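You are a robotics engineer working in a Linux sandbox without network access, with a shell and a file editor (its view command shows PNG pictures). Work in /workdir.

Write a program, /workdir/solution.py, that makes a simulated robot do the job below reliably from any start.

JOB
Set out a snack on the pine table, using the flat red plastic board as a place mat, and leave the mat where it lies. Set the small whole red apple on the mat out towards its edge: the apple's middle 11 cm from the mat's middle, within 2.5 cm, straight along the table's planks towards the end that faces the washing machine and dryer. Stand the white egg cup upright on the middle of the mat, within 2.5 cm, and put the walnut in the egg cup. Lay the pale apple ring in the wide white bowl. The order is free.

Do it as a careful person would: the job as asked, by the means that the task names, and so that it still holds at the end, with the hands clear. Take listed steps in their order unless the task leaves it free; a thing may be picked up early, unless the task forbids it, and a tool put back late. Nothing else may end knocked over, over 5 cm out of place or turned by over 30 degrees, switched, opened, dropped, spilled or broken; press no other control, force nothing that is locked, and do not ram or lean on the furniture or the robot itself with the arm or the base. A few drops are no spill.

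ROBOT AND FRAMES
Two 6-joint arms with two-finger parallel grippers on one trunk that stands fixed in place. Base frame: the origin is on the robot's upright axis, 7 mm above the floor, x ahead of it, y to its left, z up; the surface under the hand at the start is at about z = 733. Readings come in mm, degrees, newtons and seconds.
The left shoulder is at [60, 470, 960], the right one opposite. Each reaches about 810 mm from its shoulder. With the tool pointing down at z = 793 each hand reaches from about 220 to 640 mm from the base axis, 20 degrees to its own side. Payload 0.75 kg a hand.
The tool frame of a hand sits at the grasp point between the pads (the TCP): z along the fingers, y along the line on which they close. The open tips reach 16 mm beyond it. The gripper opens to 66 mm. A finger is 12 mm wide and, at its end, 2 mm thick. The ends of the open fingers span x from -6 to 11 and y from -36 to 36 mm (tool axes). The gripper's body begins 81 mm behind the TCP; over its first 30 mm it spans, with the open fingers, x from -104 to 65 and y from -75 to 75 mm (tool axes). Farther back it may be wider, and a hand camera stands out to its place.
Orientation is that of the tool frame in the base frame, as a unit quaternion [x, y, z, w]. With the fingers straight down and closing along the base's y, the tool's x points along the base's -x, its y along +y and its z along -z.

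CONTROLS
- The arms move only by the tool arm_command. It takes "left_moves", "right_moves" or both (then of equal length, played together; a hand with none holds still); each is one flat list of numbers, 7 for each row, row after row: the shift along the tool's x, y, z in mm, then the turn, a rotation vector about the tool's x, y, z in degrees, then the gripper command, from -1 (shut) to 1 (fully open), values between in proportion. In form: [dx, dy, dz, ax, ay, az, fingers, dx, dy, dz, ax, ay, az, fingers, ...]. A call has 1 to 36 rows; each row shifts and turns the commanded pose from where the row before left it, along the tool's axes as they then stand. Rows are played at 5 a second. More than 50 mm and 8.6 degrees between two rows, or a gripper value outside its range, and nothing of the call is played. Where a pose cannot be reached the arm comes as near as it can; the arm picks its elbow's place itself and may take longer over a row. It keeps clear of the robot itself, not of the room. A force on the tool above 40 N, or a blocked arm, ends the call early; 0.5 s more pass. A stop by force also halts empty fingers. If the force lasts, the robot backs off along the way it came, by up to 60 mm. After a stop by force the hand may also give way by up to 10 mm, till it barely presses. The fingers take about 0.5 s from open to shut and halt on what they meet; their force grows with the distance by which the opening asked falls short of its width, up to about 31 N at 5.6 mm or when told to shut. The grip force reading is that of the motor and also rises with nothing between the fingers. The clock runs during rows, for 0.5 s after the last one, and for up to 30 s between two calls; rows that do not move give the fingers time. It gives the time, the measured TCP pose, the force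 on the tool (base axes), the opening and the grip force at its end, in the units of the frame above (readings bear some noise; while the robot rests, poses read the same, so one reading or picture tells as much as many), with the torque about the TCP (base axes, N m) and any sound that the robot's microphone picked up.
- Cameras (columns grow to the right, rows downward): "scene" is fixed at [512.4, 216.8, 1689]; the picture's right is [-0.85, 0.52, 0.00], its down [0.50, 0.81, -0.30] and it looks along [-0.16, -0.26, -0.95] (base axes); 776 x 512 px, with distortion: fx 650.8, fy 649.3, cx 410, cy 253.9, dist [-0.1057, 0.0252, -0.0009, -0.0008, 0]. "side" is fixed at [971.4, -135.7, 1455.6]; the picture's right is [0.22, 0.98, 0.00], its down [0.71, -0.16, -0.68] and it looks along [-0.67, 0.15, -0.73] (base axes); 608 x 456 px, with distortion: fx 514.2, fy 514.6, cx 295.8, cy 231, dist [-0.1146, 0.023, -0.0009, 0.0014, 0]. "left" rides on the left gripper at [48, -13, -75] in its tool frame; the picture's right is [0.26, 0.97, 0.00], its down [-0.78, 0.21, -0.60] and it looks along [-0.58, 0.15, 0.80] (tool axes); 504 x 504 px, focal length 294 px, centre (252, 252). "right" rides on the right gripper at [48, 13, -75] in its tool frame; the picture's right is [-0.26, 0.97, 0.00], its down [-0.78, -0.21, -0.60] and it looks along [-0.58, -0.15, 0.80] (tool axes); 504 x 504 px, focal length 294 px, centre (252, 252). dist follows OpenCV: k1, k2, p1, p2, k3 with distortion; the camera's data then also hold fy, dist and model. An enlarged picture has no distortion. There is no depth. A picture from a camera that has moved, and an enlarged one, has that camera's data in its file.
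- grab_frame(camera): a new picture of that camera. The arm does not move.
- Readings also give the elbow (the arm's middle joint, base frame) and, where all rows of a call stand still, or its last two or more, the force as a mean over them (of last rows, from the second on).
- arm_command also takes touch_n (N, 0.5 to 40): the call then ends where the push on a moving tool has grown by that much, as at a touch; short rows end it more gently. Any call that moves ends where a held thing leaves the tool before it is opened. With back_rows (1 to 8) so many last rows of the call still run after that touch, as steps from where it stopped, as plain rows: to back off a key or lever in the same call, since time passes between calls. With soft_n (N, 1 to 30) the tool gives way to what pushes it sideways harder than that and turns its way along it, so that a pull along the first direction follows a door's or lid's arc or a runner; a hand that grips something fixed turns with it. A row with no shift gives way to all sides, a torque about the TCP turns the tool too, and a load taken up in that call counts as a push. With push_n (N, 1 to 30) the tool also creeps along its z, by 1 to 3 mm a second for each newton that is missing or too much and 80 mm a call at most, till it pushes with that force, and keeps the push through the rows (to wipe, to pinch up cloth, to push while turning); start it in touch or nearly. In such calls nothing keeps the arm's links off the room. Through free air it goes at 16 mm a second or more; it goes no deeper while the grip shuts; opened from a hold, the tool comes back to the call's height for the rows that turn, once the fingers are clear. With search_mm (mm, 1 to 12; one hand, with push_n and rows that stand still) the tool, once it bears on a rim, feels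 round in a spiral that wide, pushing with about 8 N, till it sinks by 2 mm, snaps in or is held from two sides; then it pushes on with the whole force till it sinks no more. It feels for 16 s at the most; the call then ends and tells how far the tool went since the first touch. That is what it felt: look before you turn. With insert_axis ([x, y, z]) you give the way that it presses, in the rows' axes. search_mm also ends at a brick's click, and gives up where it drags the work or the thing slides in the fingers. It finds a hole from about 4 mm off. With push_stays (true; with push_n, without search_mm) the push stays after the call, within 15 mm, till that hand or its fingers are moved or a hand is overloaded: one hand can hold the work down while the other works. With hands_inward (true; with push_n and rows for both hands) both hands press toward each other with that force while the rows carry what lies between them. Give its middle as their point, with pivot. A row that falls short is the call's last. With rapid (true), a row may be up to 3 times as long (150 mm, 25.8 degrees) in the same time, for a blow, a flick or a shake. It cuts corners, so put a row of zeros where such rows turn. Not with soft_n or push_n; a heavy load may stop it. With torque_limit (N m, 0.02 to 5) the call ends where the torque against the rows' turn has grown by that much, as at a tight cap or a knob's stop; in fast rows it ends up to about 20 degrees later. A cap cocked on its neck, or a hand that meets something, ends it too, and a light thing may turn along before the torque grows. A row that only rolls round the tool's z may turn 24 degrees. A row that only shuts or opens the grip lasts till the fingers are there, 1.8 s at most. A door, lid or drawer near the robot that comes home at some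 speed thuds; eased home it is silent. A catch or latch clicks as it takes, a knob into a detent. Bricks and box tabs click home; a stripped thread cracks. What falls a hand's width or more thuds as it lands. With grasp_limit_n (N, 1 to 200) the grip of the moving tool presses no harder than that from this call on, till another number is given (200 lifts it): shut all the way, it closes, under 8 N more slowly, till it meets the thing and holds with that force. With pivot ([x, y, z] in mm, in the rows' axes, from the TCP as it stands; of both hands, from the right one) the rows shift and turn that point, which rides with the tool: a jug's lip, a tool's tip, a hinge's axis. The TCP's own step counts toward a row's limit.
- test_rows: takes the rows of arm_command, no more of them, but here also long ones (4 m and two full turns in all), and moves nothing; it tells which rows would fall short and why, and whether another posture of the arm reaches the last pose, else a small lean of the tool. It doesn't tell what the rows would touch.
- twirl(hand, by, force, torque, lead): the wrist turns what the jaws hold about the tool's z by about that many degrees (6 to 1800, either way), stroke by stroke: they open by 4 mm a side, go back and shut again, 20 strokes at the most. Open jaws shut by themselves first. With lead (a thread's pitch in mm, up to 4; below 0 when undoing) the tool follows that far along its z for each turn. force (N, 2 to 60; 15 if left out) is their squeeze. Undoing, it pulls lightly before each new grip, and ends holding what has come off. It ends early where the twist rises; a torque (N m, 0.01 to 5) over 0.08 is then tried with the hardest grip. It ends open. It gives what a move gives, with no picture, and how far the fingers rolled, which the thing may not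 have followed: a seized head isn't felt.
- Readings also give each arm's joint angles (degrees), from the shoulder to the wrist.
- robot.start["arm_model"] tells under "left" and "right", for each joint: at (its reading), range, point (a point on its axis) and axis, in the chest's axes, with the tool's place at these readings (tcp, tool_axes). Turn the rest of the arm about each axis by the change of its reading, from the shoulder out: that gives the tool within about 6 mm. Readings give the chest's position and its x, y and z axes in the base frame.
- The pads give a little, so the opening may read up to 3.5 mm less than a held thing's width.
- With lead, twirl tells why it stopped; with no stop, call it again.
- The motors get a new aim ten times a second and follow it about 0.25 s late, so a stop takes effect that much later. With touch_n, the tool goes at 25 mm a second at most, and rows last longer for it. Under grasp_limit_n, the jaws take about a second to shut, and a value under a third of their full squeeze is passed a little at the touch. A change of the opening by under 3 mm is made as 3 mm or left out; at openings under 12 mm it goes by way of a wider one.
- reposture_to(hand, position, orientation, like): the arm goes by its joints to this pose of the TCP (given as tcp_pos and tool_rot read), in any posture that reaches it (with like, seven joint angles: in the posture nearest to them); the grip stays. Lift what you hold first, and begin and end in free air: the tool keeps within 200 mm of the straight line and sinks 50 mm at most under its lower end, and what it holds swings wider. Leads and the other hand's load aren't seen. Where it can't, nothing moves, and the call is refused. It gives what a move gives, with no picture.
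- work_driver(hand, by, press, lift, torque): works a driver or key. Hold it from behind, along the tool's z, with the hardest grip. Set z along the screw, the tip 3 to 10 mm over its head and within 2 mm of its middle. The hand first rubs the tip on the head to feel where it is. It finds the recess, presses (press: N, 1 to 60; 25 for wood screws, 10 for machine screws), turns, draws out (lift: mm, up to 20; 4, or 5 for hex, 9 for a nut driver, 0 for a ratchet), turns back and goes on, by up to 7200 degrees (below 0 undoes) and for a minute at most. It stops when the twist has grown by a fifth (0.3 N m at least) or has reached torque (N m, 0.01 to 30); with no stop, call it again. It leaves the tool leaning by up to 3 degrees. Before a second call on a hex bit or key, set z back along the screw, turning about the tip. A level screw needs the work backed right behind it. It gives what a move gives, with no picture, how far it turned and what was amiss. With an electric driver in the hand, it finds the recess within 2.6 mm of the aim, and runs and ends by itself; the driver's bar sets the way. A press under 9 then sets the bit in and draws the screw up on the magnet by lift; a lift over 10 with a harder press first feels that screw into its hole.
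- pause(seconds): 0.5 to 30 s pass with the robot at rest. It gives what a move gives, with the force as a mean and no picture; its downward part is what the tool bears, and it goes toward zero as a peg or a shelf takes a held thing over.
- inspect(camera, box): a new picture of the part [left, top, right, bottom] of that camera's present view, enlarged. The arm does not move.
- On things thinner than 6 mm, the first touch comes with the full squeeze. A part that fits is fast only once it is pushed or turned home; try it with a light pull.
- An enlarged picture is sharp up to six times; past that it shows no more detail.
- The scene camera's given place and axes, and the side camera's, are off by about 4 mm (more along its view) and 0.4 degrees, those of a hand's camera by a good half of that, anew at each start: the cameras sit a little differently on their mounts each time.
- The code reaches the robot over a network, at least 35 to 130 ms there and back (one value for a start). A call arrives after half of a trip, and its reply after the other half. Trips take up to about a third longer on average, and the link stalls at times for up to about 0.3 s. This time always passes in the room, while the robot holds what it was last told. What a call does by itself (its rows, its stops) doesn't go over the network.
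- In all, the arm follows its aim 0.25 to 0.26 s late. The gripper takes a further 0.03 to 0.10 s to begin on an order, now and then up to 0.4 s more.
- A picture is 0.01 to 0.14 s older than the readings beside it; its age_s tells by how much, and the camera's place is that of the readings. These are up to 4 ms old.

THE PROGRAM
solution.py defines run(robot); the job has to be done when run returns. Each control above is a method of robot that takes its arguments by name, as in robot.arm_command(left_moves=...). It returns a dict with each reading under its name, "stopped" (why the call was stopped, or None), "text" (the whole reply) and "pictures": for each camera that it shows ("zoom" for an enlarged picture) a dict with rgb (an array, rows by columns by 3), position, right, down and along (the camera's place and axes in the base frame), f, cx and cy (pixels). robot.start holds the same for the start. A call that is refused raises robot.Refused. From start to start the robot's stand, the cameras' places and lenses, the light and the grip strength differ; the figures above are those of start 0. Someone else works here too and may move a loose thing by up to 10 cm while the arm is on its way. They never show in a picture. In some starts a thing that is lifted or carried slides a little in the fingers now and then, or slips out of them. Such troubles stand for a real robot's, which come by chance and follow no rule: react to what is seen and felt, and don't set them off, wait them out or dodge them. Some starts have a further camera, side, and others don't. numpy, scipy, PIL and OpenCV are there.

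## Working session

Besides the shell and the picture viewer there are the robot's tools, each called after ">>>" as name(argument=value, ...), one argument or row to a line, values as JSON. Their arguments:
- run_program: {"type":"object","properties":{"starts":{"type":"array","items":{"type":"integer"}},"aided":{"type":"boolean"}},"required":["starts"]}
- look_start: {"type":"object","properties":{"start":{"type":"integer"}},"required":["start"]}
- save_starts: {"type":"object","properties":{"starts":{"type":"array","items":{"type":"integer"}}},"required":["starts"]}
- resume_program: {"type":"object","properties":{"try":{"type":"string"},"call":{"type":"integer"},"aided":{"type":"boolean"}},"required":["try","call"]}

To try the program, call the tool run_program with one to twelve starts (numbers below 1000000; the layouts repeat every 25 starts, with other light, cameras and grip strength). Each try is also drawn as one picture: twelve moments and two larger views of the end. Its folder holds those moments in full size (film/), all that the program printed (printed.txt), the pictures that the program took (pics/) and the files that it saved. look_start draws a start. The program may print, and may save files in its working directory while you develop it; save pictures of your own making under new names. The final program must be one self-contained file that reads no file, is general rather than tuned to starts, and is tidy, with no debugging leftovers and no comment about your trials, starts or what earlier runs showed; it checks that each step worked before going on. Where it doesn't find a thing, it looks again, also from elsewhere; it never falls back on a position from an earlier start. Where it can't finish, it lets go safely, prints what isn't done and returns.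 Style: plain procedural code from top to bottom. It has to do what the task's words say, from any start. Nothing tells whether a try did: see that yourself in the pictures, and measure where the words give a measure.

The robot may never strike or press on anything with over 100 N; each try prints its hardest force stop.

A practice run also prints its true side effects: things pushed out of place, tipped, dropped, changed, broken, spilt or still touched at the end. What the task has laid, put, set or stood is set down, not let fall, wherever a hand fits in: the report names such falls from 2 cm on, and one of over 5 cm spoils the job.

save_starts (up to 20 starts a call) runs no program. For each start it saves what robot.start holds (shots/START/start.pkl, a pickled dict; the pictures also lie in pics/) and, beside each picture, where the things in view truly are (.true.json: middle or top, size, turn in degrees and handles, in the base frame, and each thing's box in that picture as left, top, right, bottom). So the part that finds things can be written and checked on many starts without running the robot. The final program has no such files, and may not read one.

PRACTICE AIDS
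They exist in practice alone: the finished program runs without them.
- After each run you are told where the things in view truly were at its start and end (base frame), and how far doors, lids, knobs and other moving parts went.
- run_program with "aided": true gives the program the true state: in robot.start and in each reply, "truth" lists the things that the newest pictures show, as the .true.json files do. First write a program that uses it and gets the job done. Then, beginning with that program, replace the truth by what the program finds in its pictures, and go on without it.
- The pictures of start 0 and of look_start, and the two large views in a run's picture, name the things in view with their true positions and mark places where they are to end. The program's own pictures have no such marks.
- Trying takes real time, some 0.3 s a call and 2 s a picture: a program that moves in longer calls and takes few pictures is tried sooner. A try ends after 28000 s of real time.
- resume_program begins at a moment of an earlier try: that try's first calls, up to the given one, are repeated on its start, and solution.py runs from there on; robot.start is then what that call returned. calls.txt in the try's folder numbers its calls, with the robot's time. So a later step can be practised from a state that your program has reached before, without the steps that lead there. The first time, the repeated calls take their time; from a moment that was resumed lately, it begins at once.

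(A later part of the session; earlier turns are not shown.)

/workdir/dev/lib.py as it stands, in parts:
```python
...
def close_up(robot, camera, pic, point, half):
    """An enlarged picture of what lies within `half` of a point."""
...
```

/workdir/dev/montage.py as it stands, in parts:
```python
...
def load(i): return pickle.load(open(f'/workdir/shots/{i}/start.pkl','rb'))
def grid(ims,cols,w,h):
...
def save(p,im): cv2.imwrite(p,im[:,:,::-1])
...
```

```bash
cd /workdir && grep -v "match" runs/007_start0/notes.txt | cut -c1-200
```

```text
[1]    glide to [ 131.1  251.2 1020. ] err [ 0.   0.7 -1.1] F [5.7, -11.5, 3.2]
[2]    glide to [ 131.1 -251.4 1020. ] err [-0.5 -0.8  0.1] F [5.5, 10.8, 2.5]
[3]    calibrate left True [ 7.8 -0.7  2.7] [ 3.7 -1.4 -2.2] mount None
[3]    calibrate right True [9.  2.6 4.4] [ 0.3 -1.1  2.7] mount None
[3]    calibrate left True [ 7.5 -0.4  1.2] [ 3.5 -1.4 -2.2] mount None
[3]    calibrate right True [8.1 1.5 2.5] [ 0.3 -1.   2.7] mount None
[3] table 736.4 mat [424.1   6.8 748.4] planks [100.    0.9   0. ] true ([418.0, 4.0, 739.0], [330.0, 260.0, 12.0], 'tilt', 0)
[5]    fit bowl sc 0.64 r 74.0/74.0 bulge -0.00 at [ 565.4 -225.7  782.4] d [0.  0.6 0. ] tone [5.26, 0.04, -0.09]
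[5] locate bowl (([ 565.4, -225.1,  782.4]), 'r 74.0 sc 0.64 merit 0.64', 'table') true ([561.0, -229.0, 756.0], [150.0, 146.0, 47.0], 'tilt', 0)
[6]    fit cup sc 0.81 r 24.4/25.0 bulge -0.20 at [440.9 236.3 798.4] d [ 0.6 -1.2  0. ] tone [4.49, 0.08, -0.18]
[6] locate cup (([441.5, 235.1, 798.4]), 'r 24.4 sc 0.81 merit 0.81', 'table') true ([436.0, 235.0, 764.0], [50.0, 50.0, 62.0], 'tilt', 0)
[7]    fit ring sc 0.74 r 31.7/31.0 bulge -0.00 at [ 296.9 -219.7  742.4] d [0. 0. 0.] tone [5.33, 0.1, -0.3]
[7] locate ring (([ 296.9, -219.7,  742.4]), 'r 31.7 sc 0.74 merit 0.74', 'table') true ([290.0, -224.0, 736.0], [64.0, 61.0, 6.0], 'tilt', 0)
[8]    fit apple sc 0.77 r 23.2/24.0 bulge 0.07 at [ 415.4 -204.7  758.9] d [-0.3 -0.5  0.2] tone [4.81, 0.54, -1.03]
[8] locate apple (([ 415. , -205.6,  758.1]), 'r 23.2 sc 0.77 merit 0.77', 'table') true ([410.0, -207.0, 755.0], [48.0, 48.0, 44.0], 'tilt', 0)
[9]    fit walnut sc 0.57 r 16.2/17.8 bulge 0.14 at [302.9 225.8 752.9] d [ 0.8  0.2 -0.2] tone [4.79, 0.3, -0.7]
[9] locate walnut (([303.4, 226. , 751.5]), 'r 16.2 sc 0.57 merit 0.57', 'table') true ([296.0, 227.0, 749.0], [39.0, 35.0, 33.0], 'tilt', 0)
[9] PLAN apple ('right', 'yaw 67 pitch 40', 'bearing 37', '->', 'yaw 55 pitch 40', 'bearing 45', ([2.5, 0. , 2. ]), np.float64(9.3)) goal [532.4   7.8 770.1]
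[10]    glide to [ 407.1 -206.5  841.2] err [-2.6  0.3  0.4] F [1.5, 1.1, 6.1]
[11]    calibrate right False [8.1 1.5 2.5] [ 0.3 -1.   2.7] mount [-0.9 -0.  -0.5]
[11]    fit apple sc 0.51 r 24.0/23.2 bulge -0.07 at [ 415.  -205.6  758.1] d [3.6 4.7 4.3] tone [5.01, 0.64, -0.92]
[12]    glide to [ 412.7 -198.9  803.2] err [ 0.1  0.7 -0.7] F [-6.4, -5.3, 6.3]
[12]    settled err [ 0.1  0.7 -0.7] rot [-0.   0.2 -0.4] F [-6.4, -5.3, 6.3] q [  28.   24.    0.  123.   91.   22. -120.]
[13]    calibrate right False [8.1 1.5 2.5] [ 0.3 -1.   2.7] mount [-0.9 -0.  -0.5]
[13]    fit apple sc 0.46 r 24.8/23.2 bulge 0.04 at [ 420.5 -198.   758.1] d [ 2.4 -1.   0.5] tone [4.7, 0.65, -0.92]
[14]    glide to [ 415.4 -199.4  758.8] err [0.3 1.5 0.2] F [-9.2, -3.5, 7.8]
[14]    settled err [0.3 1.5 0.2] rot [ 0.1  0.  -0. ] F [-9.2, -3.5, 7.8] q [  28.   32.    0.  122.  107.   23. -137.]
[15]    grip apple 42.2 exp 46.3 force 6.5
[15] TAKEN apple [3.8 0.  1.1]
[16]    glide to [ 416.1 -198.   791. ] err [-2.9  0.2 -2.4] F [10.6, 4.4, -10.9]
[16]    grip apple 42.2 exp 46.3 force 6.7
[17]    glide to [525.5   8.1 791. ] err [ 0.3  1.3 -0.1] F [-16.0, -15.9, 5.8]
[17]    grip apple 41.5 exp 46.3 force 4.7
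[18]    calibrate right True [7.3 2.1 3.6] [-0.1 -1.4  2.9] mount [-0.9 -0.  -0.5]
[19]    glide to [526.4   7.5 780.4] err [0.6 3.5 5.2] F [-5.5, -3.5, 5.5]
[20]    settled err [-2.1 -0.4 -0.8] rot [-0.2  0.5  0.2] F [3.0, 3.4, 4.4] q [ 44.  55.   0.  63.  14.  24. -19.]
[20]    grip apple 41.5 exp 46.3 force 5.3
[21]    glide to [526.4   7.5 768.4] err [ 0.4  0.3 -0.1] F [-14.7, -12.6, 6.2]
[21]    settled err [ 0.2  0.3 -0.2] rot [-0.   0.8 -0.2] F [-14.7, -12.6, 6.2] q [ 44.  57.   0.  62.  14.  24. -19.]
[24]    glide to [529.    8.5 820.1] err [-1.  -0.1 -5.4] F [-0.1, 0.2, -8.7]
[25]    glide to [529.    8.5 901.4] err [0.6 1.1 0.1] F [0.3, 0.6, -8.6]
[25] SET DOWN apple ([521.0, 1.0, 767.0], [48.0, 48.0, 44.0], 'tilt', 0)
[26]    glide to [ 131.1 -251.4 1020. ] err [ 0.3 -0.8  1.1] F [5.6, 11.0, 3.0]
[28]    fit bowl sc 0.64 r 74.0/74.0 bulge -0.00 at [ 565.4 -225.1  782.4] d [0. 0. 0.] tone [5.36, 0.04, -0.09]
[28] locate bowl (([ 565.4, -225.1,  782.4]), 'r 74.0 sc 0.64 merit 0.64', 'table') true ([561.0, -229.0, 756.0], [150.0, 146.0, 47.0], 'tilt', 0)
[29]    fit cup sc 0.81 r 24.4/25.0 bulge -0.21 at [441.5 235.1 798.4] d [0. 0. 0.] tone [4.49, 0.08, -0.18]
[29] locate cup (([441.5, 235.1, 798.4]), 'r 24.4 sc 0.81 merit 0.81', 'table') true ([436.0, 235.0, 764.0], [50.0, 50.0, 62.0], 'tilt', 0)
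[30]    fit ring sc 0.75 r 31.7/31.0 bulge -0.01 at [ 296.9 -219.7  742.4] d [0. 0. 0.] tone [5.33, 0.1, -0.3]
[30] locate ring (([ 296.9, -219.7,  742.4]), 'r 31.7 sc 0.75 merit 0.75', 'table') true ([290.0, -224.0, 736.0], [64.0, 61.0, 6.0], 'tilt', 0)
[31]    fit apple sc 0.78 r 23.2/24.0 bulge 0.11 at [532.4   8.  770.9] d [-6.3 -6.   1.2] tone [4.85, 0.51, -1.08]
[31] locate apple (([526.1,   1.5, 770.1]), 'r 23.2 sc 0.78 merit 0.78', 'mat') true ([521.0, 1.0, 767.0], [48.0, 48.0, 44.0], 'tilt', 0)
[32]    fit walnut sc 0.57 r 16.2/17.8 bulge 0.14 at [303.7 226.  752.9] d [0. 0. 0.] tone [4.79, 0.3, -0.7]
[32] locate walnut (([303.4, 226. , 751.5]), 'r 16.2 sc 0.57 merit 0.57', 'table') true ([296.0, 227.0, 749.0], [39.0, 35.0, 33.0], 'tilt', 0)
[32] PLAN ring ('right', 'yaw 47 pitch 5', 'bearing 47', '->', 'yaw 26 pitch 10', 'bearing 26', ([ 2.5, 20. , 10.5]), np.float64(0.5)) goal [ 565.4 -225.1  749.4]
[33]    glide to [ 305.3 -234.4  805. ] err [-1.2 -0.9  1.2] F [1.6, 2.8, 6.5]
[34]    calibrate right True [5.7 3.6 2.1] [ 0.4 -1.1  3.1] mount [-0.9 -0.  -0.5]
[34]    fit ring sc 0.77 r 31.1/31.7 bulge -0.01 at [ 296.9 -219.7  742.4] d [ 0.  -0.6  0. ] tone [5.55, 0.1, -0.23]
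[35]    glide to [ 306.8 -236.4  768.5] err [-2.1 -0.5 -2.1] F [1.1, 0.6, 6.1]
[36]    settled err [ 1.2  1.6 -0.2] rot [-0.1  0.4 -0.3] F [-8.7, -7.8, 3.5] q [ 44.  21.   0. 125.  -0.  30.   1.]
[37]    calibrate right True [5.  4.4 2.4] [ 0.4 -1.   3.3] mount [-0.9 -0.  -0.5]
[37]    fit ring sc 0.73 r 31.1/31.7 bulge 0.00 at [ 296.9 -220.3  742.4] d [-0.6  0.   0. ] tone [5.42, 0.18, -0.29]
[38]    glide to [ 307.  -237.2  760.2] err [-0.7 -0.7  0.2] F [0.2, 0.3, 6.4]
[38]    settled err [-0.6 -0.7  0.2] rot [-0.1 -0.   0.3] F [0.2, 0.3, 6.4] q [ 44.  22.   0. 126.  -1.  28.   1.]
[39]    glide to [ 307.  -237.2  750.7] err [0.  0.6 3.5] F [-11.3, -8.3, 15.2]
[46]    settled err [1.6 1.5 1.8] rot [ 2.8 -2.6 -0. ] F [5.0, 7.3, 32.8] q [ 43.  23.   0. 129.  -0.  21.   0.]
[47]    grip ring 25.7 exp 25.0 force 3.1
[47] TAKEN ring [ 4.5 20.  12. ]
[48]    glide to [ 304.6 -233.6  785.2] err [ 1.4 -1.5 -0.1] F [-0.6, -1.3, -10.1]
[48] check_grip SETBACK the ring is not between the fingers
[50]    glide to [ 306.9 -234.7  836.2] err [ 0.1  0.8 -0.3] F [0.6, 0.2, -10.8]
[51]    glide to [ 306.9 -234.7  902.6] err [-0.2  0.3  0. ] F [0.4, 0.3, -10.2]
[52]    glide to [ 131.1 -251.4 1020. ] err [-1.6 -2.3  0.5] F [4.1, 10.3, 3.4]
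[54]    fit bowl sc 0.64 r 74.0/74.0 bulge -0.00 at [ 565.4 -225.1  782.4] d [0. 0. 0.] tone [5.36, 0.04, -0.09]
[54] locate bowl (([ 565.4, -225.1,  782.4]), 'r 74.0 sc 0.64 merit 0.64', 'table') true ([561.0, -229.0, 756.0], [150.0, 146.0, 47.0], 'tilt', 0)
[55]    fit cup sc 0.81 r 24.4/25.0 bulge -0.21 at [441.5 235.1 798.4] d [0. 0. 0.] tone [4.5, 0.08, -0.18]
[55] locate cup (([441.5, 235.1, 798.4]), 'r 24.4 sc 0.81 merit 0.81', 'table') true ([436.0, 235.0, 764.0], [50.0, 50.0, 62.0], 'tilt', 0)
[56]    fit ring sc 0.73 r 31.0/31.0 bulge -0.01 at [ 296.9 -219.7  742.4] d [2.4 1.2 0. ] tone [5.34, 0.1, -0.3]
[56] locate ring (([ 299.3, -218.5,  742.4]), 'r 31.0 sc 0.73 merit 0.73', 'table') true ([293.0, -223.0, 735.0], [64.0, 61.0, 6.0], 'tilt', 1)
[57]    fit apple sc 0.78 r 23.2/24.0 bulge 0.11 at [526.1   1.7 770.9] d [0. 0. 0.] tone [4.84, 0.51, -1.08]
[57] locate apple (([526.1,   1.5, 770.1]), 'r 23.2 sc 0.78 merit 0.78', 'mat') true ([521.0, 1.0, 767.0], [48.0, 48.0, 44.0], 'tilt', 0)
[58]    fit walnut sc 0.57 r 16.2/17.8 bulge 0.14 at [303.7 226.  752.9] d [0. 0. 0.] tone [4.79, 0.3, -0.7]
[58] locate walnut (([303.4, 226. , 751.5]), 'r 16.2 sc 0.57 merit 0.57', 'table') true ([296.0, 227.0, 749.0], [39.0, 35.0, 33.0], 'tilt', 0)
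[58] PLAN cup ('left', 'yaw -32 pitch 20', 'bearing -32', '->', 'yaw -52 pitch 20', 'bearing -52', ([ 2.5,  0. , -2. ]), np.float64(2.0)) goal [424.1   6.9 810.4]
[59]    glide to [436.6 234.  863.2] err [-2.5 -0.2  1.2] F [0.2, -1.2, 6.6]
[60]    calibrate left True [ 6.7 -3.8  1.1] [ 2.9 -1.5 -3.5] mount [ 0.7 -0.2 -0.5]
[60]    fit cup sc 0.76 r 24.4/24.4 bulge -0.31 at [441.5 235.1 798.4] d [2.4 0.6 0. ] tone [4.35, 0.05, -0.17]
[61]    glide to [439.8 238.  825.2] err [-2.2  0.7 -0.5] F [2.2, -1.7, 6.0]
[61]    settled err [-2.2  0.7 -0.6] rot [ 0.   0.2 -0.2] F [2.2, -1.7, 6.0] q [ 31.  21.   0. 113.   4.  29.  -1.]
[62]    calibrate left True [ 6.4 -5.3  1.6] [ 2.7 -1.4 -3.9] mount [ 0.7 -0.2 -0.5]
[62]    fit cup sc 0.72 r 24.4/24.4 bulge -0.29 at [443.9 235.7 798.4] d [0.6 0.  0. ] tone [4.44, 0.04, -0.17]
[63]    glide to [440.6 239.4 795.8] err [-1.8  1.5 -2.8] F [-0.4, -0.2, 6.1]
[64]    settled err [ 0.6 -0.2 -0.5] rot [-0.1  0.6  0.5] F [-1.8, 0.2, -8.8] q [ 30.  25.   0. 112.   5.  24.  -0.]
[65]    grip cup 47.5 exp 48.9 force 8.5
[65] TAKEN cup [ 3.1  0.  -2.8]
[66]    glide to [441.5 239.2 827.3] err [ 0.1  1.2 -1.1] F [0.2, 1.3, -11.5]
[66]    grip cup 47.5 exp 48.9 force 8.9
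[67]    glide to [420.    9.1 827.3] err [ 0.8 -0.9  1.9] F [-11.9, 17.3, 0.8]
[67]    grip cup 47.5 exp 48.9 force 8.4
[68]    calibrate left False [ 6.4 -5.3  1.6] [ 2.7 -1.4 -3.9] mount [ 0.7 -0.2 -0.5]
[69]    glide to [420.    9.1 817.8] err [ 0.4 -0.6  2.3] F [3.1, -2.1, 5.2]
[69]    settled err [ 0.4 -0.6  2.3] rot [-0.2 -0.3  0. ] F [3.1, -2.1, 5.2] q [52. 43.  0. 72.  2. 46.  3.]
[69]    grip cup 47.5 exp 48.9 force 8.5
[70]    glide to [420.    9.1 805.8] err [1.  0.  3.8] F [-2.6, 3.1, 7.6]
[71]    settled err [1.5 0.1 1.9] rot [-0.5 -0.4 -0.2] F [1.8, -2.1, 9.1] q [51. 44.  0. 73.  2. 44.  2.]
[74]    glide to [419.3  11.7 849.3] err [ 0.1  0.  -4. ] F [2.5, -1.8, -8.2]
[75]    glide to [419.3  11.7 903.4] err [ 0.9 -0.5  1.8] F [2.1, -1.9, -7.2]
[75] SET DOWN cup ([415.0, 6.0, 776.0], [50.0, 50.0, 62.0], 'tilt', 0)
[76]    glide to [ 131.1  251.2 1020. ] err [0.3 1.4 0.6] F [6.9, -12.3, 2.3]
[78]    fit bowl sc 0.64 r 74.0/74.0 bulge -0.00 at [ 565.4 -225.1  782.4] d [0. 0. 0.] tone [5.36, 0.04, -0.09]
[78] locate bowl (([ 565.4, -225.1,  782.4]), 'r 74.0 sc 0.64 merit 0.64', 'table') true ([561.0, -229.0, 756.0], [150.0, 146.0, 47.0], 'tilt', 0)
[79]    fit cup sc 0.76 r 24.4/25.0 bulge -0.18 at [424.1   6.9 810.4] d [-3.6  1.2  0. ] tone [4.51, 0.08, -0.19]
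[79] locate cup (([420.5,   8.1, 810.4]), 'r 24.4 sc 0.76 merit 0.76', 'mat') true ([415.0, 6.0, 776.0], [50.0, 50.0, 62.0], 'tilt', 0)
[80]    fit ring sc 0.73 r 31.0/31.0 bulge -0.01 at [ 299.3 -218.5  742.4] d [0. 0. 0.] tone [5.34, 0.1, -0.3]
[80] locate ring (([ 299.3, -218.5,  742.4]), 'r 31.0 sc 0.73 merit 0.73', 'table') true ([293.0, -223.0, 735.0], [64.0, 61.0, 6.0], 'tilt', 1)
[81]    fit apple sc 0.78 r 23.2/24.0 bulge 0.11 at [526.1   1.7 770.9] d [0. 0. 0.] tone [4.84, 0.51, -1.07]
[81] locate apple (([526.1,   1.5, 770.1]), 'r 23.2 sc 0.78 merit 0.78', 'mat') true ([521.0, 1.0, 767.0], [48.0, 48.0, 44.0], 'tilt', 0)
[82]    fit walnut sc 0.56 r 16.2/17.8 bulge 0.13 at [303.7 226.  752.9] d [0. 0. 0.] tone [4.8, 0.3, -0.7]
[82] locate walnut (([303.4, 226. , 751.5]), 'r 16.2 sc 0.56 merit 0.56', 'table') true ([296.0, 227.0, 749.0], [39.0, 35.0, 33.0], 'tilt', 0)
[82] PLAN walnut ('left', 'yaw -75 pitch 5', 'bearing -45', '->', 'yaw -52 pitch 15', 'bearing -52', ([2.5, 0. , 9. ]), np.float64(2.1)) goal [420.5   8.1 794.5]
[83]    glide to [297.4 229.6 831. ] err [-1.6  0.4  2.6] F [0.4, -2.2, 6.3]
[84]    calibrate left True [ 5.9 -2.7  1.1] [ 3.1 -1.  -4.2] mount [ 0.7 -0.2 -0.5]
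[84]    fit walnut sc 0.44 r 17.3/16.2 bulge -0.02 at [303.4 226.  751.5] d [-0.9  1.5 -0.6] tone [4.56, 0.29, -0.72]
[85]    glide to [297.  228.7 793.5] err [-1.   1.  -1.4] F [0.4, 0.5, 5.5]
[85]    settled err [-1.1  1.  -1.4] rot [0.3 0.4 0.1] F [0.4, 0.5, 5.5] q [ 42.  17.   0. 126.  10.  35. -36.]
[86]    calibrate left True [ 5.3 -3.1  1.5] [ 3.  -1.1 -4.6] mount [ 0.7 -0.2 -0.5]
[86]    fit walnut sc 0.46 r 17.3/16.2 bulge 0.11 at [302.4 227.6 751.5] d [ 0.  -1.2  0.5] tone [4.34, 0.3, -0.71]
[87]    glide to [297.8 227.7 759.1] err [ 1.  -1.8  0.6] F [-7.8, 6.4, 6.5]
[88]    settled err [-0.3  1.9 -0.4] rot [-0.1  0.2  0.2] F [0.6, -2.9, 2.9] q [ 42.  23.   0. 126.  12.  29. -38.]
[89]    grip walnut 33.1 exp 32.4 force 12.3
[89] TAKEN walnut [-0.5  0.   8.3]
[90]    glide to [296.8 230.4 790.8] err [ 0.3  0.2 -0.1] F [0.4, 0.9, -10.5]
[90]    grip walnut 33.1 exp 32.4 force 11.9
[91]    glide to [413.6  13.2 856.4] err [ 1.3 -0.2  3.1] F [-13.1, 17.3, 0.7]
[91]    grip walnut 32.6 exp 32.4 force 10.7
[92]    calibrate left False [ 5.3 -3.1  1.5] [ 3.  -1.1 -4.6] mount [ 0.7 -0.2 -0.5]
[92]    fit cup sc 0.70 r 24.9/24.4 bulge -0.21 at [420.5   8.1 810.4] d [2.4 0.  0. ] tone [4.24, 0.06, -0.18]
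[93]    glide to [416.   13.2 836. ] err [0.3 0.1 1.1] F [-1.6, 1.4, 5.3]
[93]    settled err [0.3 0.1 1.1] rot [0.2 0.1 0.1] F [-1.6, 1.4, 5.3] q [51. 44.  0. 67.  2. 56.  3.]
[93]    grip walnut 32.6 exp 32.4 force 11.2
[94]    glide to [416.   13.2 822. ] err [ 0.8 -0.2  0.3] F [1.3, -4.6, 7.4]
[94]    settled err [ 0.8 -0.2  0.3] rot [-0.  -0.1  0.1] F [1.3, -4.6, 7.4] q [51. 45.  0. 67.  2. 54.  3.]
[97]    glide to [417.3  12.8 872.1] err [-0.3  1.9 -7.3] F [0.9, -0.8, -9.4]
[98]    glide to [417.3  12.8 903.5] err [1.5 0.1 0.7] F [1.7, -1.5, -9.6]
[98] SET DOWN walnut ([416.0, 7.0, 893.0], [39.0, 35.0, 33.0], 'tilt', 14)
[99]    glide to [ 131.1  251.2 1020. ] err [ 1.5  1.8 -0.6] F [6.2, -11.8, 1.7]
[101]    fit bowl sc 0.64 r 74.0/74.0 bulge -0.00 at [ 565.4 -225.1  782.4] d [0. 0. 0.] tone [5.36, 0.04, -0.09]
[101] locate bowl (([ 565.4, -225.1,  782.4]), 'r 74.0 sc 0.64 merit 0.64', 'table') true ([561.0, -229.0, 756.0], [150.0, 146.0, 47.0], 'tilt', 0)
[102]    fit cup sc 0.06 r 25.0/25.0 bulge 0.01 at [420.5   8.1 810.4] d [12.6  1.8  0. ] tone [4.73, 0.8, -0.74]
[103]    fit cup sc 0.39 r 23.3/25.0 bulge -0.04 at [823.   83.6 798.4] d [0.  0.6 0. ] tone [4.74, 0.18, -0.25]
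[104]    fit cup sc 0.39 r 22.8/25.0 bulge -0.05 at [ 826.  -106.9  798.4] d [0.  0.6 0. ] tone [4.68, 0.23, -0.3]
[105]    fit cup sc 0.37 r 22.8/25.0 bulge -0.06 at [824.5 -10.9 798.4] d [ 0.6 -0.6  0. ] tone [4.83, 0.16, -0.23]
[106]    fit cup sc 0.30 r 22.8/25.0 bulge -0.03 at [853.  -10.9 798.4] d [1.8 0.6 0. ] tone [4.88, 0.15, -0.21]
[106] locate cup (([ 826. , -106.3,  798.4]), 'r 22.8 sc 0.39 merit 0.39', 'table') true ([136.0, 257.0, 976.0], [50.0, 50.0, 62.0], 'tilt', 15)
[107]    fit ring sc 0.73 r 31.0/31.0 bulge -0.01 at [ 299.3 -218.5  742.4] d [0. 0. 0.] tone [5.34, 0.1, -0.3]
[107] locate ring (([ 299.3, -218.5,  742.4]), 'r 31.0 sc 0.73 merit 0.73', 'table') true ([293.0, -223.0, 735.0], [64.0, 61.0, 6.0], 'tilt', 1)
[108]    fit apple sc 0.78 r 23.2/24.0 bulge 0.11 at [526.1   1.7 770.9] d [0. 0. 0.] tone [4.84, 0.52, -1.08]
[108] locate apple (([526.1,   1.5, 770.1]), 'r 23.2 sc 0.78 merit 0.78', 'mat') true ([521.0, 1.0, 767.0], [48.0, 48.0, 44.0], 'tilt', 0)
[109]    fit walnut sc 0.11 r 19.4/17.8 bulge 0.00 at [419.9   1.2 764.9] d [11.5 -7.6  0.6] tone [4.73, 0.79, -0.74]
[110]    fit walnut sc 0.29 r 16.6/17.8 bulge -0.00 at [ 340.  -391.9  752.9] d [0. 0. 0.] tone [3.9, 0.42, -0.64]
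[111]    fit walnut sc 0.24 r 19.0/17.8 bulge -0.06 at [575.5 -90.4 752.9] d [-1.6 -0.5  0. ] tone [4.93, 0.39, -0.96]
[112]    fit walnut sc 0.26 r 16.2/17.8 bulge 0.00 at [ 194.5 -355.9  752.9] d [-2.6  0.4  0.6] tone [4.73, 0.32, -0.85]
[113]    fit walnut sc 0.33 r 16.2/17.8 bulge 0.03 at [ 475.  -241.9  752.9] d [ 0.9 -3.   1.4] tone [4.47, 0.39, -0.92]
[113] locate walnut None true ([136.0, 249.0, 1011.0], [39.0, 35.0, 33.0], 'tilt', 14)
[113] cpu 19
```

View /workdir/runs/007_start0/film.png

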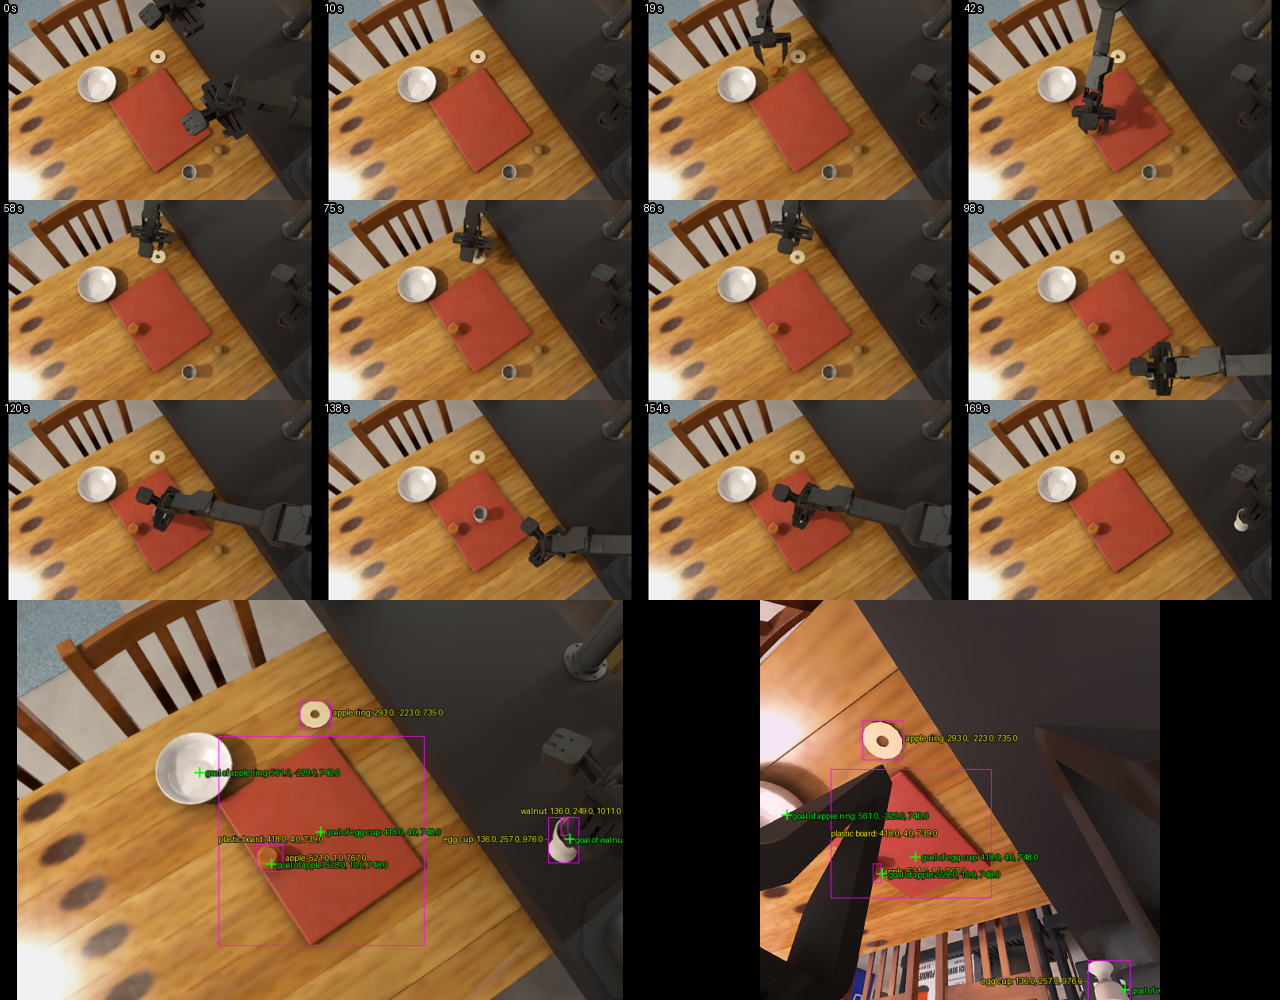

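```bash
cd /workdir && cat > dev/hp.py <<'E'
import sys,pickle; sys.path.insert(0,'/workdir/dev')
from montage import *
D=pickle.load(open(sys.argv[1]+'/log.pkl','rb'))
want=[int(a) for a in sys.argv[2:]]
ims=[]
for i,(n,k,r) in enumerate(D['log'],1):
    if (want and i in want) or (not want and n=='grab_frame' and k['camera'] in('left','right')):
        for p in r['pictures'].values(): ims.append((i,p['rgb']))
c=min(len(ims),4 if len(ims)>6 else 3); w=1400//max(c,3)
save('/workdir/dev/v.png',grid(ims,c,w,w))
E
python3 dev/hp.py runs/007_start0; python3 - <<'E'
import pickle
D=pickle.load(open('/workdir/runs/007_start0/log.pkl','rb'))
for i,(n,k,r) in enumerate(D['log'],1):
    if 38<=i<=49 or 93<=i<=99 or 21<=i<=25:
        h='right' if i<60 else 'left'
        print(i,n,r.get('time_s'),r.get(h+'_tcp_pos'),r.get(h+'_contact_force'),r.get(h+'_gripper_width'),r.get(h+'_finger_force'), (k.get(h+'_moves') or [0])[-1]*33+33)
print(D['log'][46][2]['text'][-600:]); print(D['log'][47][2]['text'][-400:]); print(D['log'][47][2].keys())
E
```

```text
21 arm_command 41.1 [526.8, 7.8, 768.3] [-14.7, -12.6, 6.2] 41.5 5.0 0.0
22 grab_frame None None None None None 33
23 arm_command 42.5 [529.0, 8.5, 770.1] [-4.4, -4.0, 3.7] 53.5 0.0 53.5
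24 arm_command 44.9 [528.0, 8.4, 814.7] [-0.1, 0.2, -8.7] 53.5 0.0 53.5
25 arm_command 46.8 [529.6, 9.6, 901.5] [0.3, 0.6, -8.6] 65.5 0.0 66.0
38 arm_command 63.6 [306.3, -237.9, 760.4] [0.2, 0.3, 6.4] 36.5 0.0 36.0
39 arm_command 65.2 [307.0, -236.6, 754.2] [-11.3, -8.3, 15.2] 36.5 0.5 36.0
40 arm_command 66.6 [307.1, -236.6, 753.3] [-0.5, 0.9, 24.8] 36.5 0.1 36.0
41 arm_command 67.9 [307.5, -236.3, 752.7] [-2.4, -3.2, 31.9] 36.5 0.0 36.0
42 arm_command 69.3 [307.6, -236.3, 752.6] [-0.5, 0.6, 33.0] 36.5 0.6 36.0
43 arm_command 70.6 [307.9, -236.4, 752.5] [-0.8, 1.1, 34.7] 37.0 1.4 36.0
44 arm_command 72.0 [307.9, -236.4, 752.6] [2.3, 3.5, 34.3] 36.7 1.4 36.0
45 arm_command 73.3 [307.8, -236.5, 752.6] [5.3, 5.5, 30.1] 36.7 1.0 36.0
46 arm_command 74.7 [307.8, -236.5, 752.6] [5.0, 7.3, 32.8] 36.5 0.7 36.0
47 arm_command 80.7 [304.6, -233.6, 752.5] [-0.9, 9.6, 31.5] 25.7 3.1 0.0
48 arm_command 82.6 [306.0, -235.1, 785.1] [-0.6, -1.3, -10.1] 0.0 0.0 0.0
49 arm_command 84.0 [306.9, -234.7, 786.2] [5.8, 4.7, -7.7] 12.0 0.1 12.0
93 arm_command 154.1 [416.3, 13.3, 837.1] [-1.6, 1.4, 5.3] 32.6 11.2 0.0
94 arm_command 155.6 [416.8, 13.0, 822.3] [1.3, -4.6, 7.4] 32.6 10.9 0.0
95 grab_frame None None None None None 33
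96 arm_command 156.9 [417.3, 12.8, 822.1] [0.9, -1.7, 7.7] 33.1 0.1 36.6
97 arm_command 159.2 [417.0, 14.7, 864.8] [0.9, -0.8, -9.4] 32.6 0.1 36.6
98 arm_command 160.8 [418.8, 12.9, 904.2] [1.7, -1.5, -9.6] 32.9 0.1 66.0
99 arm_command 165.4 [132.6, 253.0, 1019.4] [6.2, -11.8, 1.7] 32.9 0.0 66.0
2.3, -24.3, 0.0, 121.8, -0.4, 82.2, 0.1]
left_elbow: [38.9, 536.0, 1257.8]
right_tcp_pos: [304.6, -233.6, 752.5]
right_tool_rot: [-0.369, 0.927, 0.026, 0.065]
right_contact_force: [-0.9, 9.6, 31.5]
right_mean force: [-0.59, 9.59, 31.64]
right_ft_torque: [-0.03, 0.85, 0.01]
right_gripper_width: 25.7
right_finger_force: 3.1
right_joint angles: [44.1, 22.5, 0.0, 129.1, -0.2, 20.5, 0.9]
right_elbow: [182.0, -351.9, 1214.1]
right joints allow a turn about the tool's z of: [170.0, -170.0]
chest position: [-0.4, 0.2, 960.0]
chest axes: [[1.0, 0.0, 0.0005], [0.0, 1.0, -0.0003], [-0.0005, 0.0003, 1.0]]
04, 0.035]
right_contact_force: [-0.6, -1.3, -10.1]
right_ft_torque: [0.25, -0.29, 0.05]
right_gripper_width: 0.0
right_finger_force: 0.0
right_joint angles: [44.3, 18.1, 0.0, 125.8, -2.1, 32.3, 1.9]
right_elbow: [167.2, -364.8, 1226.9]
right joints allow a turn about the tool's z of: [170.0, -170.0]
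chest position: [0.0, -0.1, 960.0]
chest axes: [[1.0, 0.0, 0.0], [0.0, 1.0, 0.0], [0.0, 0.0, 1.0]]
dict_keys(['stopped', 'text', 'time_s', 'left_tcp_pos', 'left_tool_rot', 'left_contact_force', 'left_ft_torque', 'left_gripper_width', 'left_finger_force', 'left_joint angles', 'left_elbow', 'right_tcp_pos', 'right_tool_rot', 'right_contact_force', 'right_ft_torque', 'right_gripper_width', 'right_finger_force', 'right_joint angles', 'right_elbow', "right joints allow a turn about the tool's z of", 'chest position', 'chest axes', 'truth', 'pictures'])
```

View /workdir/dev/v.png

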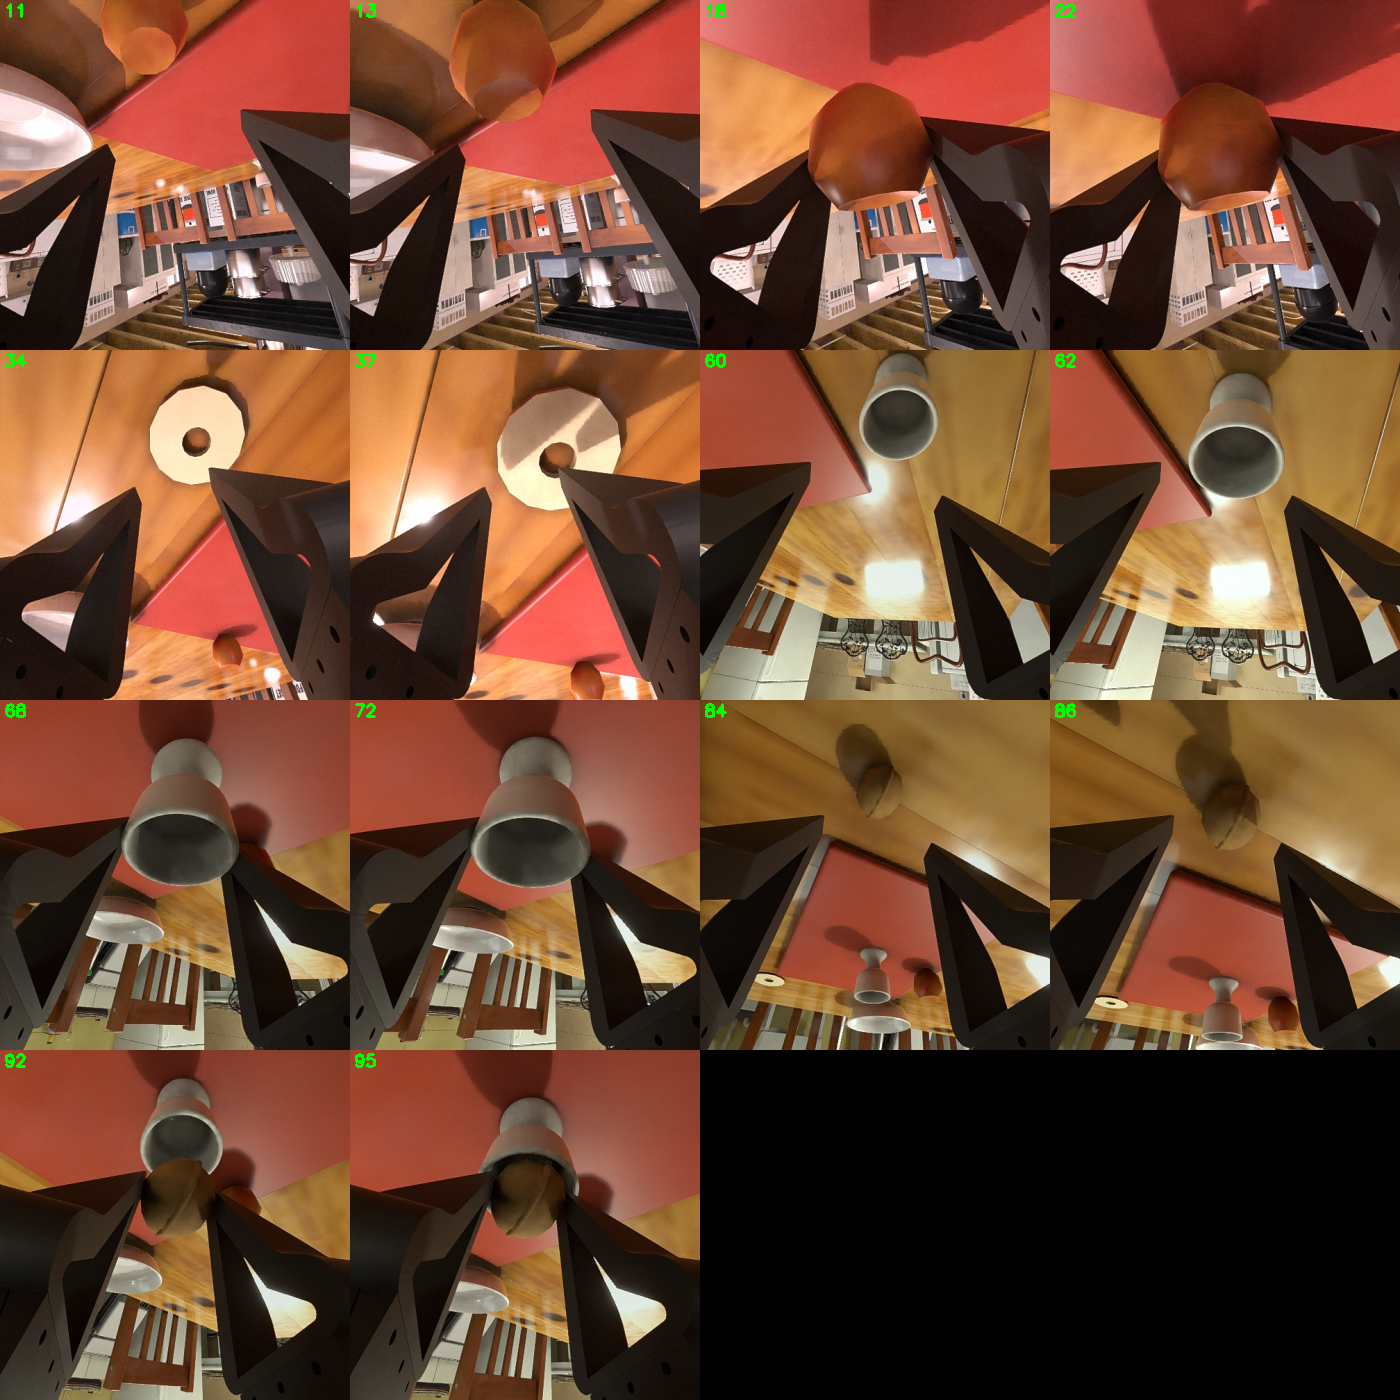

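```bash
cd /workdir && cat > dev/x_ring.py <<'E'

def run(robot):
    import pickle
    D=pickle.load(open('/workdir/runs/007_start0/log.pkl','rb'))
    def row(dz,g,n=2,**k):
        ax=Rotation.from_quat(st['right_tool_rot']).as_matrix()
        d=ax.T@np.array([0,0,dz/n])
        r=robot.arm_command(right_moves=[float(v) for v in ([*d,0,0,0,g]*n+[0,0,0,0,0,0,g])],**k)
        print(r['right_tcp_pos'],r['right_contact_force'],r['right_ft_torque'],r['right_gripper_width'],r['right_finger_force'],r['stopped'])
        return r
    def shots():
        r=robot.inspect(camera='right',box=[150,60,400,310])
        print('   ',[(o['centre'],o.get('tilt')) for o in r['truth'] if o['name']=='apple ring'])
        close_up(robot,'side',D['start']['pictures']['side'],np.array([300,-228,745.]),60)
    st=robot.start
    g=2*36/66-1
    shots()
    for i in range(6):
        row(-2,g)
        if i%2: shots()
    row(0,-1,grasp_limit_n=4); shots()
    row(25,-1,5); shots()
E
cat dev/lib.py dev/x_ring.py dev/rec.py > solution.py
```

```text
(no output)
```

>>> resume_program(
  try="007_start0",
  call=38,
  aided=true,
)

```text
start 0: the program ran to its end; ended at 79 s after 20 calls; force stops 0; side effects: none; picture: runs/008_start0/film.png
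truly, at the start (base frame, mm): apple middle [410.0, -207.0, 755.0], turned -87.0 degrees; plastic board middle [418.0, 4.0, 739.0], turned -87.0 degrees; egg cup middle [436.0, 235.0, 764.0], turned -87.0 degrees; walnut middle [296.0, 227.0, 749.0], turned -87.0 degrees; egg cup top [436.0, 235.0, 764.0], turned -87.0 degrees; apple ring middle [290.0, -224.0, 736.0], turned -87.0 degrees; white bowl top [561.0, -229.0, 740.0], turned -87.0 degrees; bowl middle [561.0, -229.0, 756.0], turned -87.0 degrees
truly, at the end (base frame, mm): apple middle [521.0, 1.0, 767.0], turned -103.0 degrees; plastic board middle [418.0, 4.0, 739.0], turned -87.0 degrees; egg cup middle [436.0, 235.0, 764.0], turned -87.0 degrees; walnut middle [296.0, 227.0, 749.0], turned -87.0 degrees; egg cup top [436.0, 235.0, 764.0], turned -87.0 degrees; apple ring middle [293.0, -229.0, 735.0], turned -87.0 degrees; white bowl top [561.0, -229.0, 740.0], turned -87.0 degrees; bowl middle [561.0, -229.0, 756.0], turned -87.0 degrees; pine chair middle [476.0, -271.0, 464.0], turned -178.0 degrees
    [([290.0, -224.0, 736.0], 0)]
[306.5, -237.8, 759.2] [2.2, 2.4, 6.7] [-0.25, 0.32, -0.12] 36.5 0.0 None
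[305.9, -238.4, 756.0] [-0.6, -1.2, 7.7] [-0.22, 0.35, -0.12] 36.5 0.0 None
    [([290.0, -224.0, 736.0], 0)]
[305.9, -238.4, 754.3] [-1.7, -1.7, 10.0] [-0.23, 0.47, -0.03] 36.5 0.0 None
[306.1, -238.3, 754.1] [0.8, 0.2, 17.6] [-0.22, 0.67, -0.01] 36.5 0.1 None
    [([291.0, -223.0, 735.0], 0)]
[306.3, -238.1, 753.9] [-3.6, -2.7, 23.3] [-0.16, 0.82, 0.04] 36.5 0.6 None
[306.4, -237.8, 753.7] [-2.9, -1.7, 24.1] [-0.22, 0.9, 0.06] 36.5 0.0 None
    [([291.0, -223.0, 735.0], 1)]
[306.0, -234.8, 753.2] [-7.7, -1.1, 20.2] [0.06, 0.35, -0.06] 24.5 2.9 None
    [([295.0, -223.0, 735.0], 1)]
[302.3, -241.8, 761.9] [6.3, 6.6, -10.0] [0.33, -0.26, -0.05] 10.3 0.1 None
    [([293.0, -229.0, 735.0], 0)]
```

```bash
cd /workdir && python3 - <<'E'
import sys,pickle; sys.path.insert(0,'/workdir/dev')
from montage import *
D=pickle.load(open('runs/008_start0/log.pkl','rb'))
ims=[(i,r['pictures']['zoom']['rgb']) for i,(n,k,r) in enumerate(D['log'],1) if n=='inspect']
save('dev/v.png',grid(ims,4,350,350))
E
```

```text
(no output)
```

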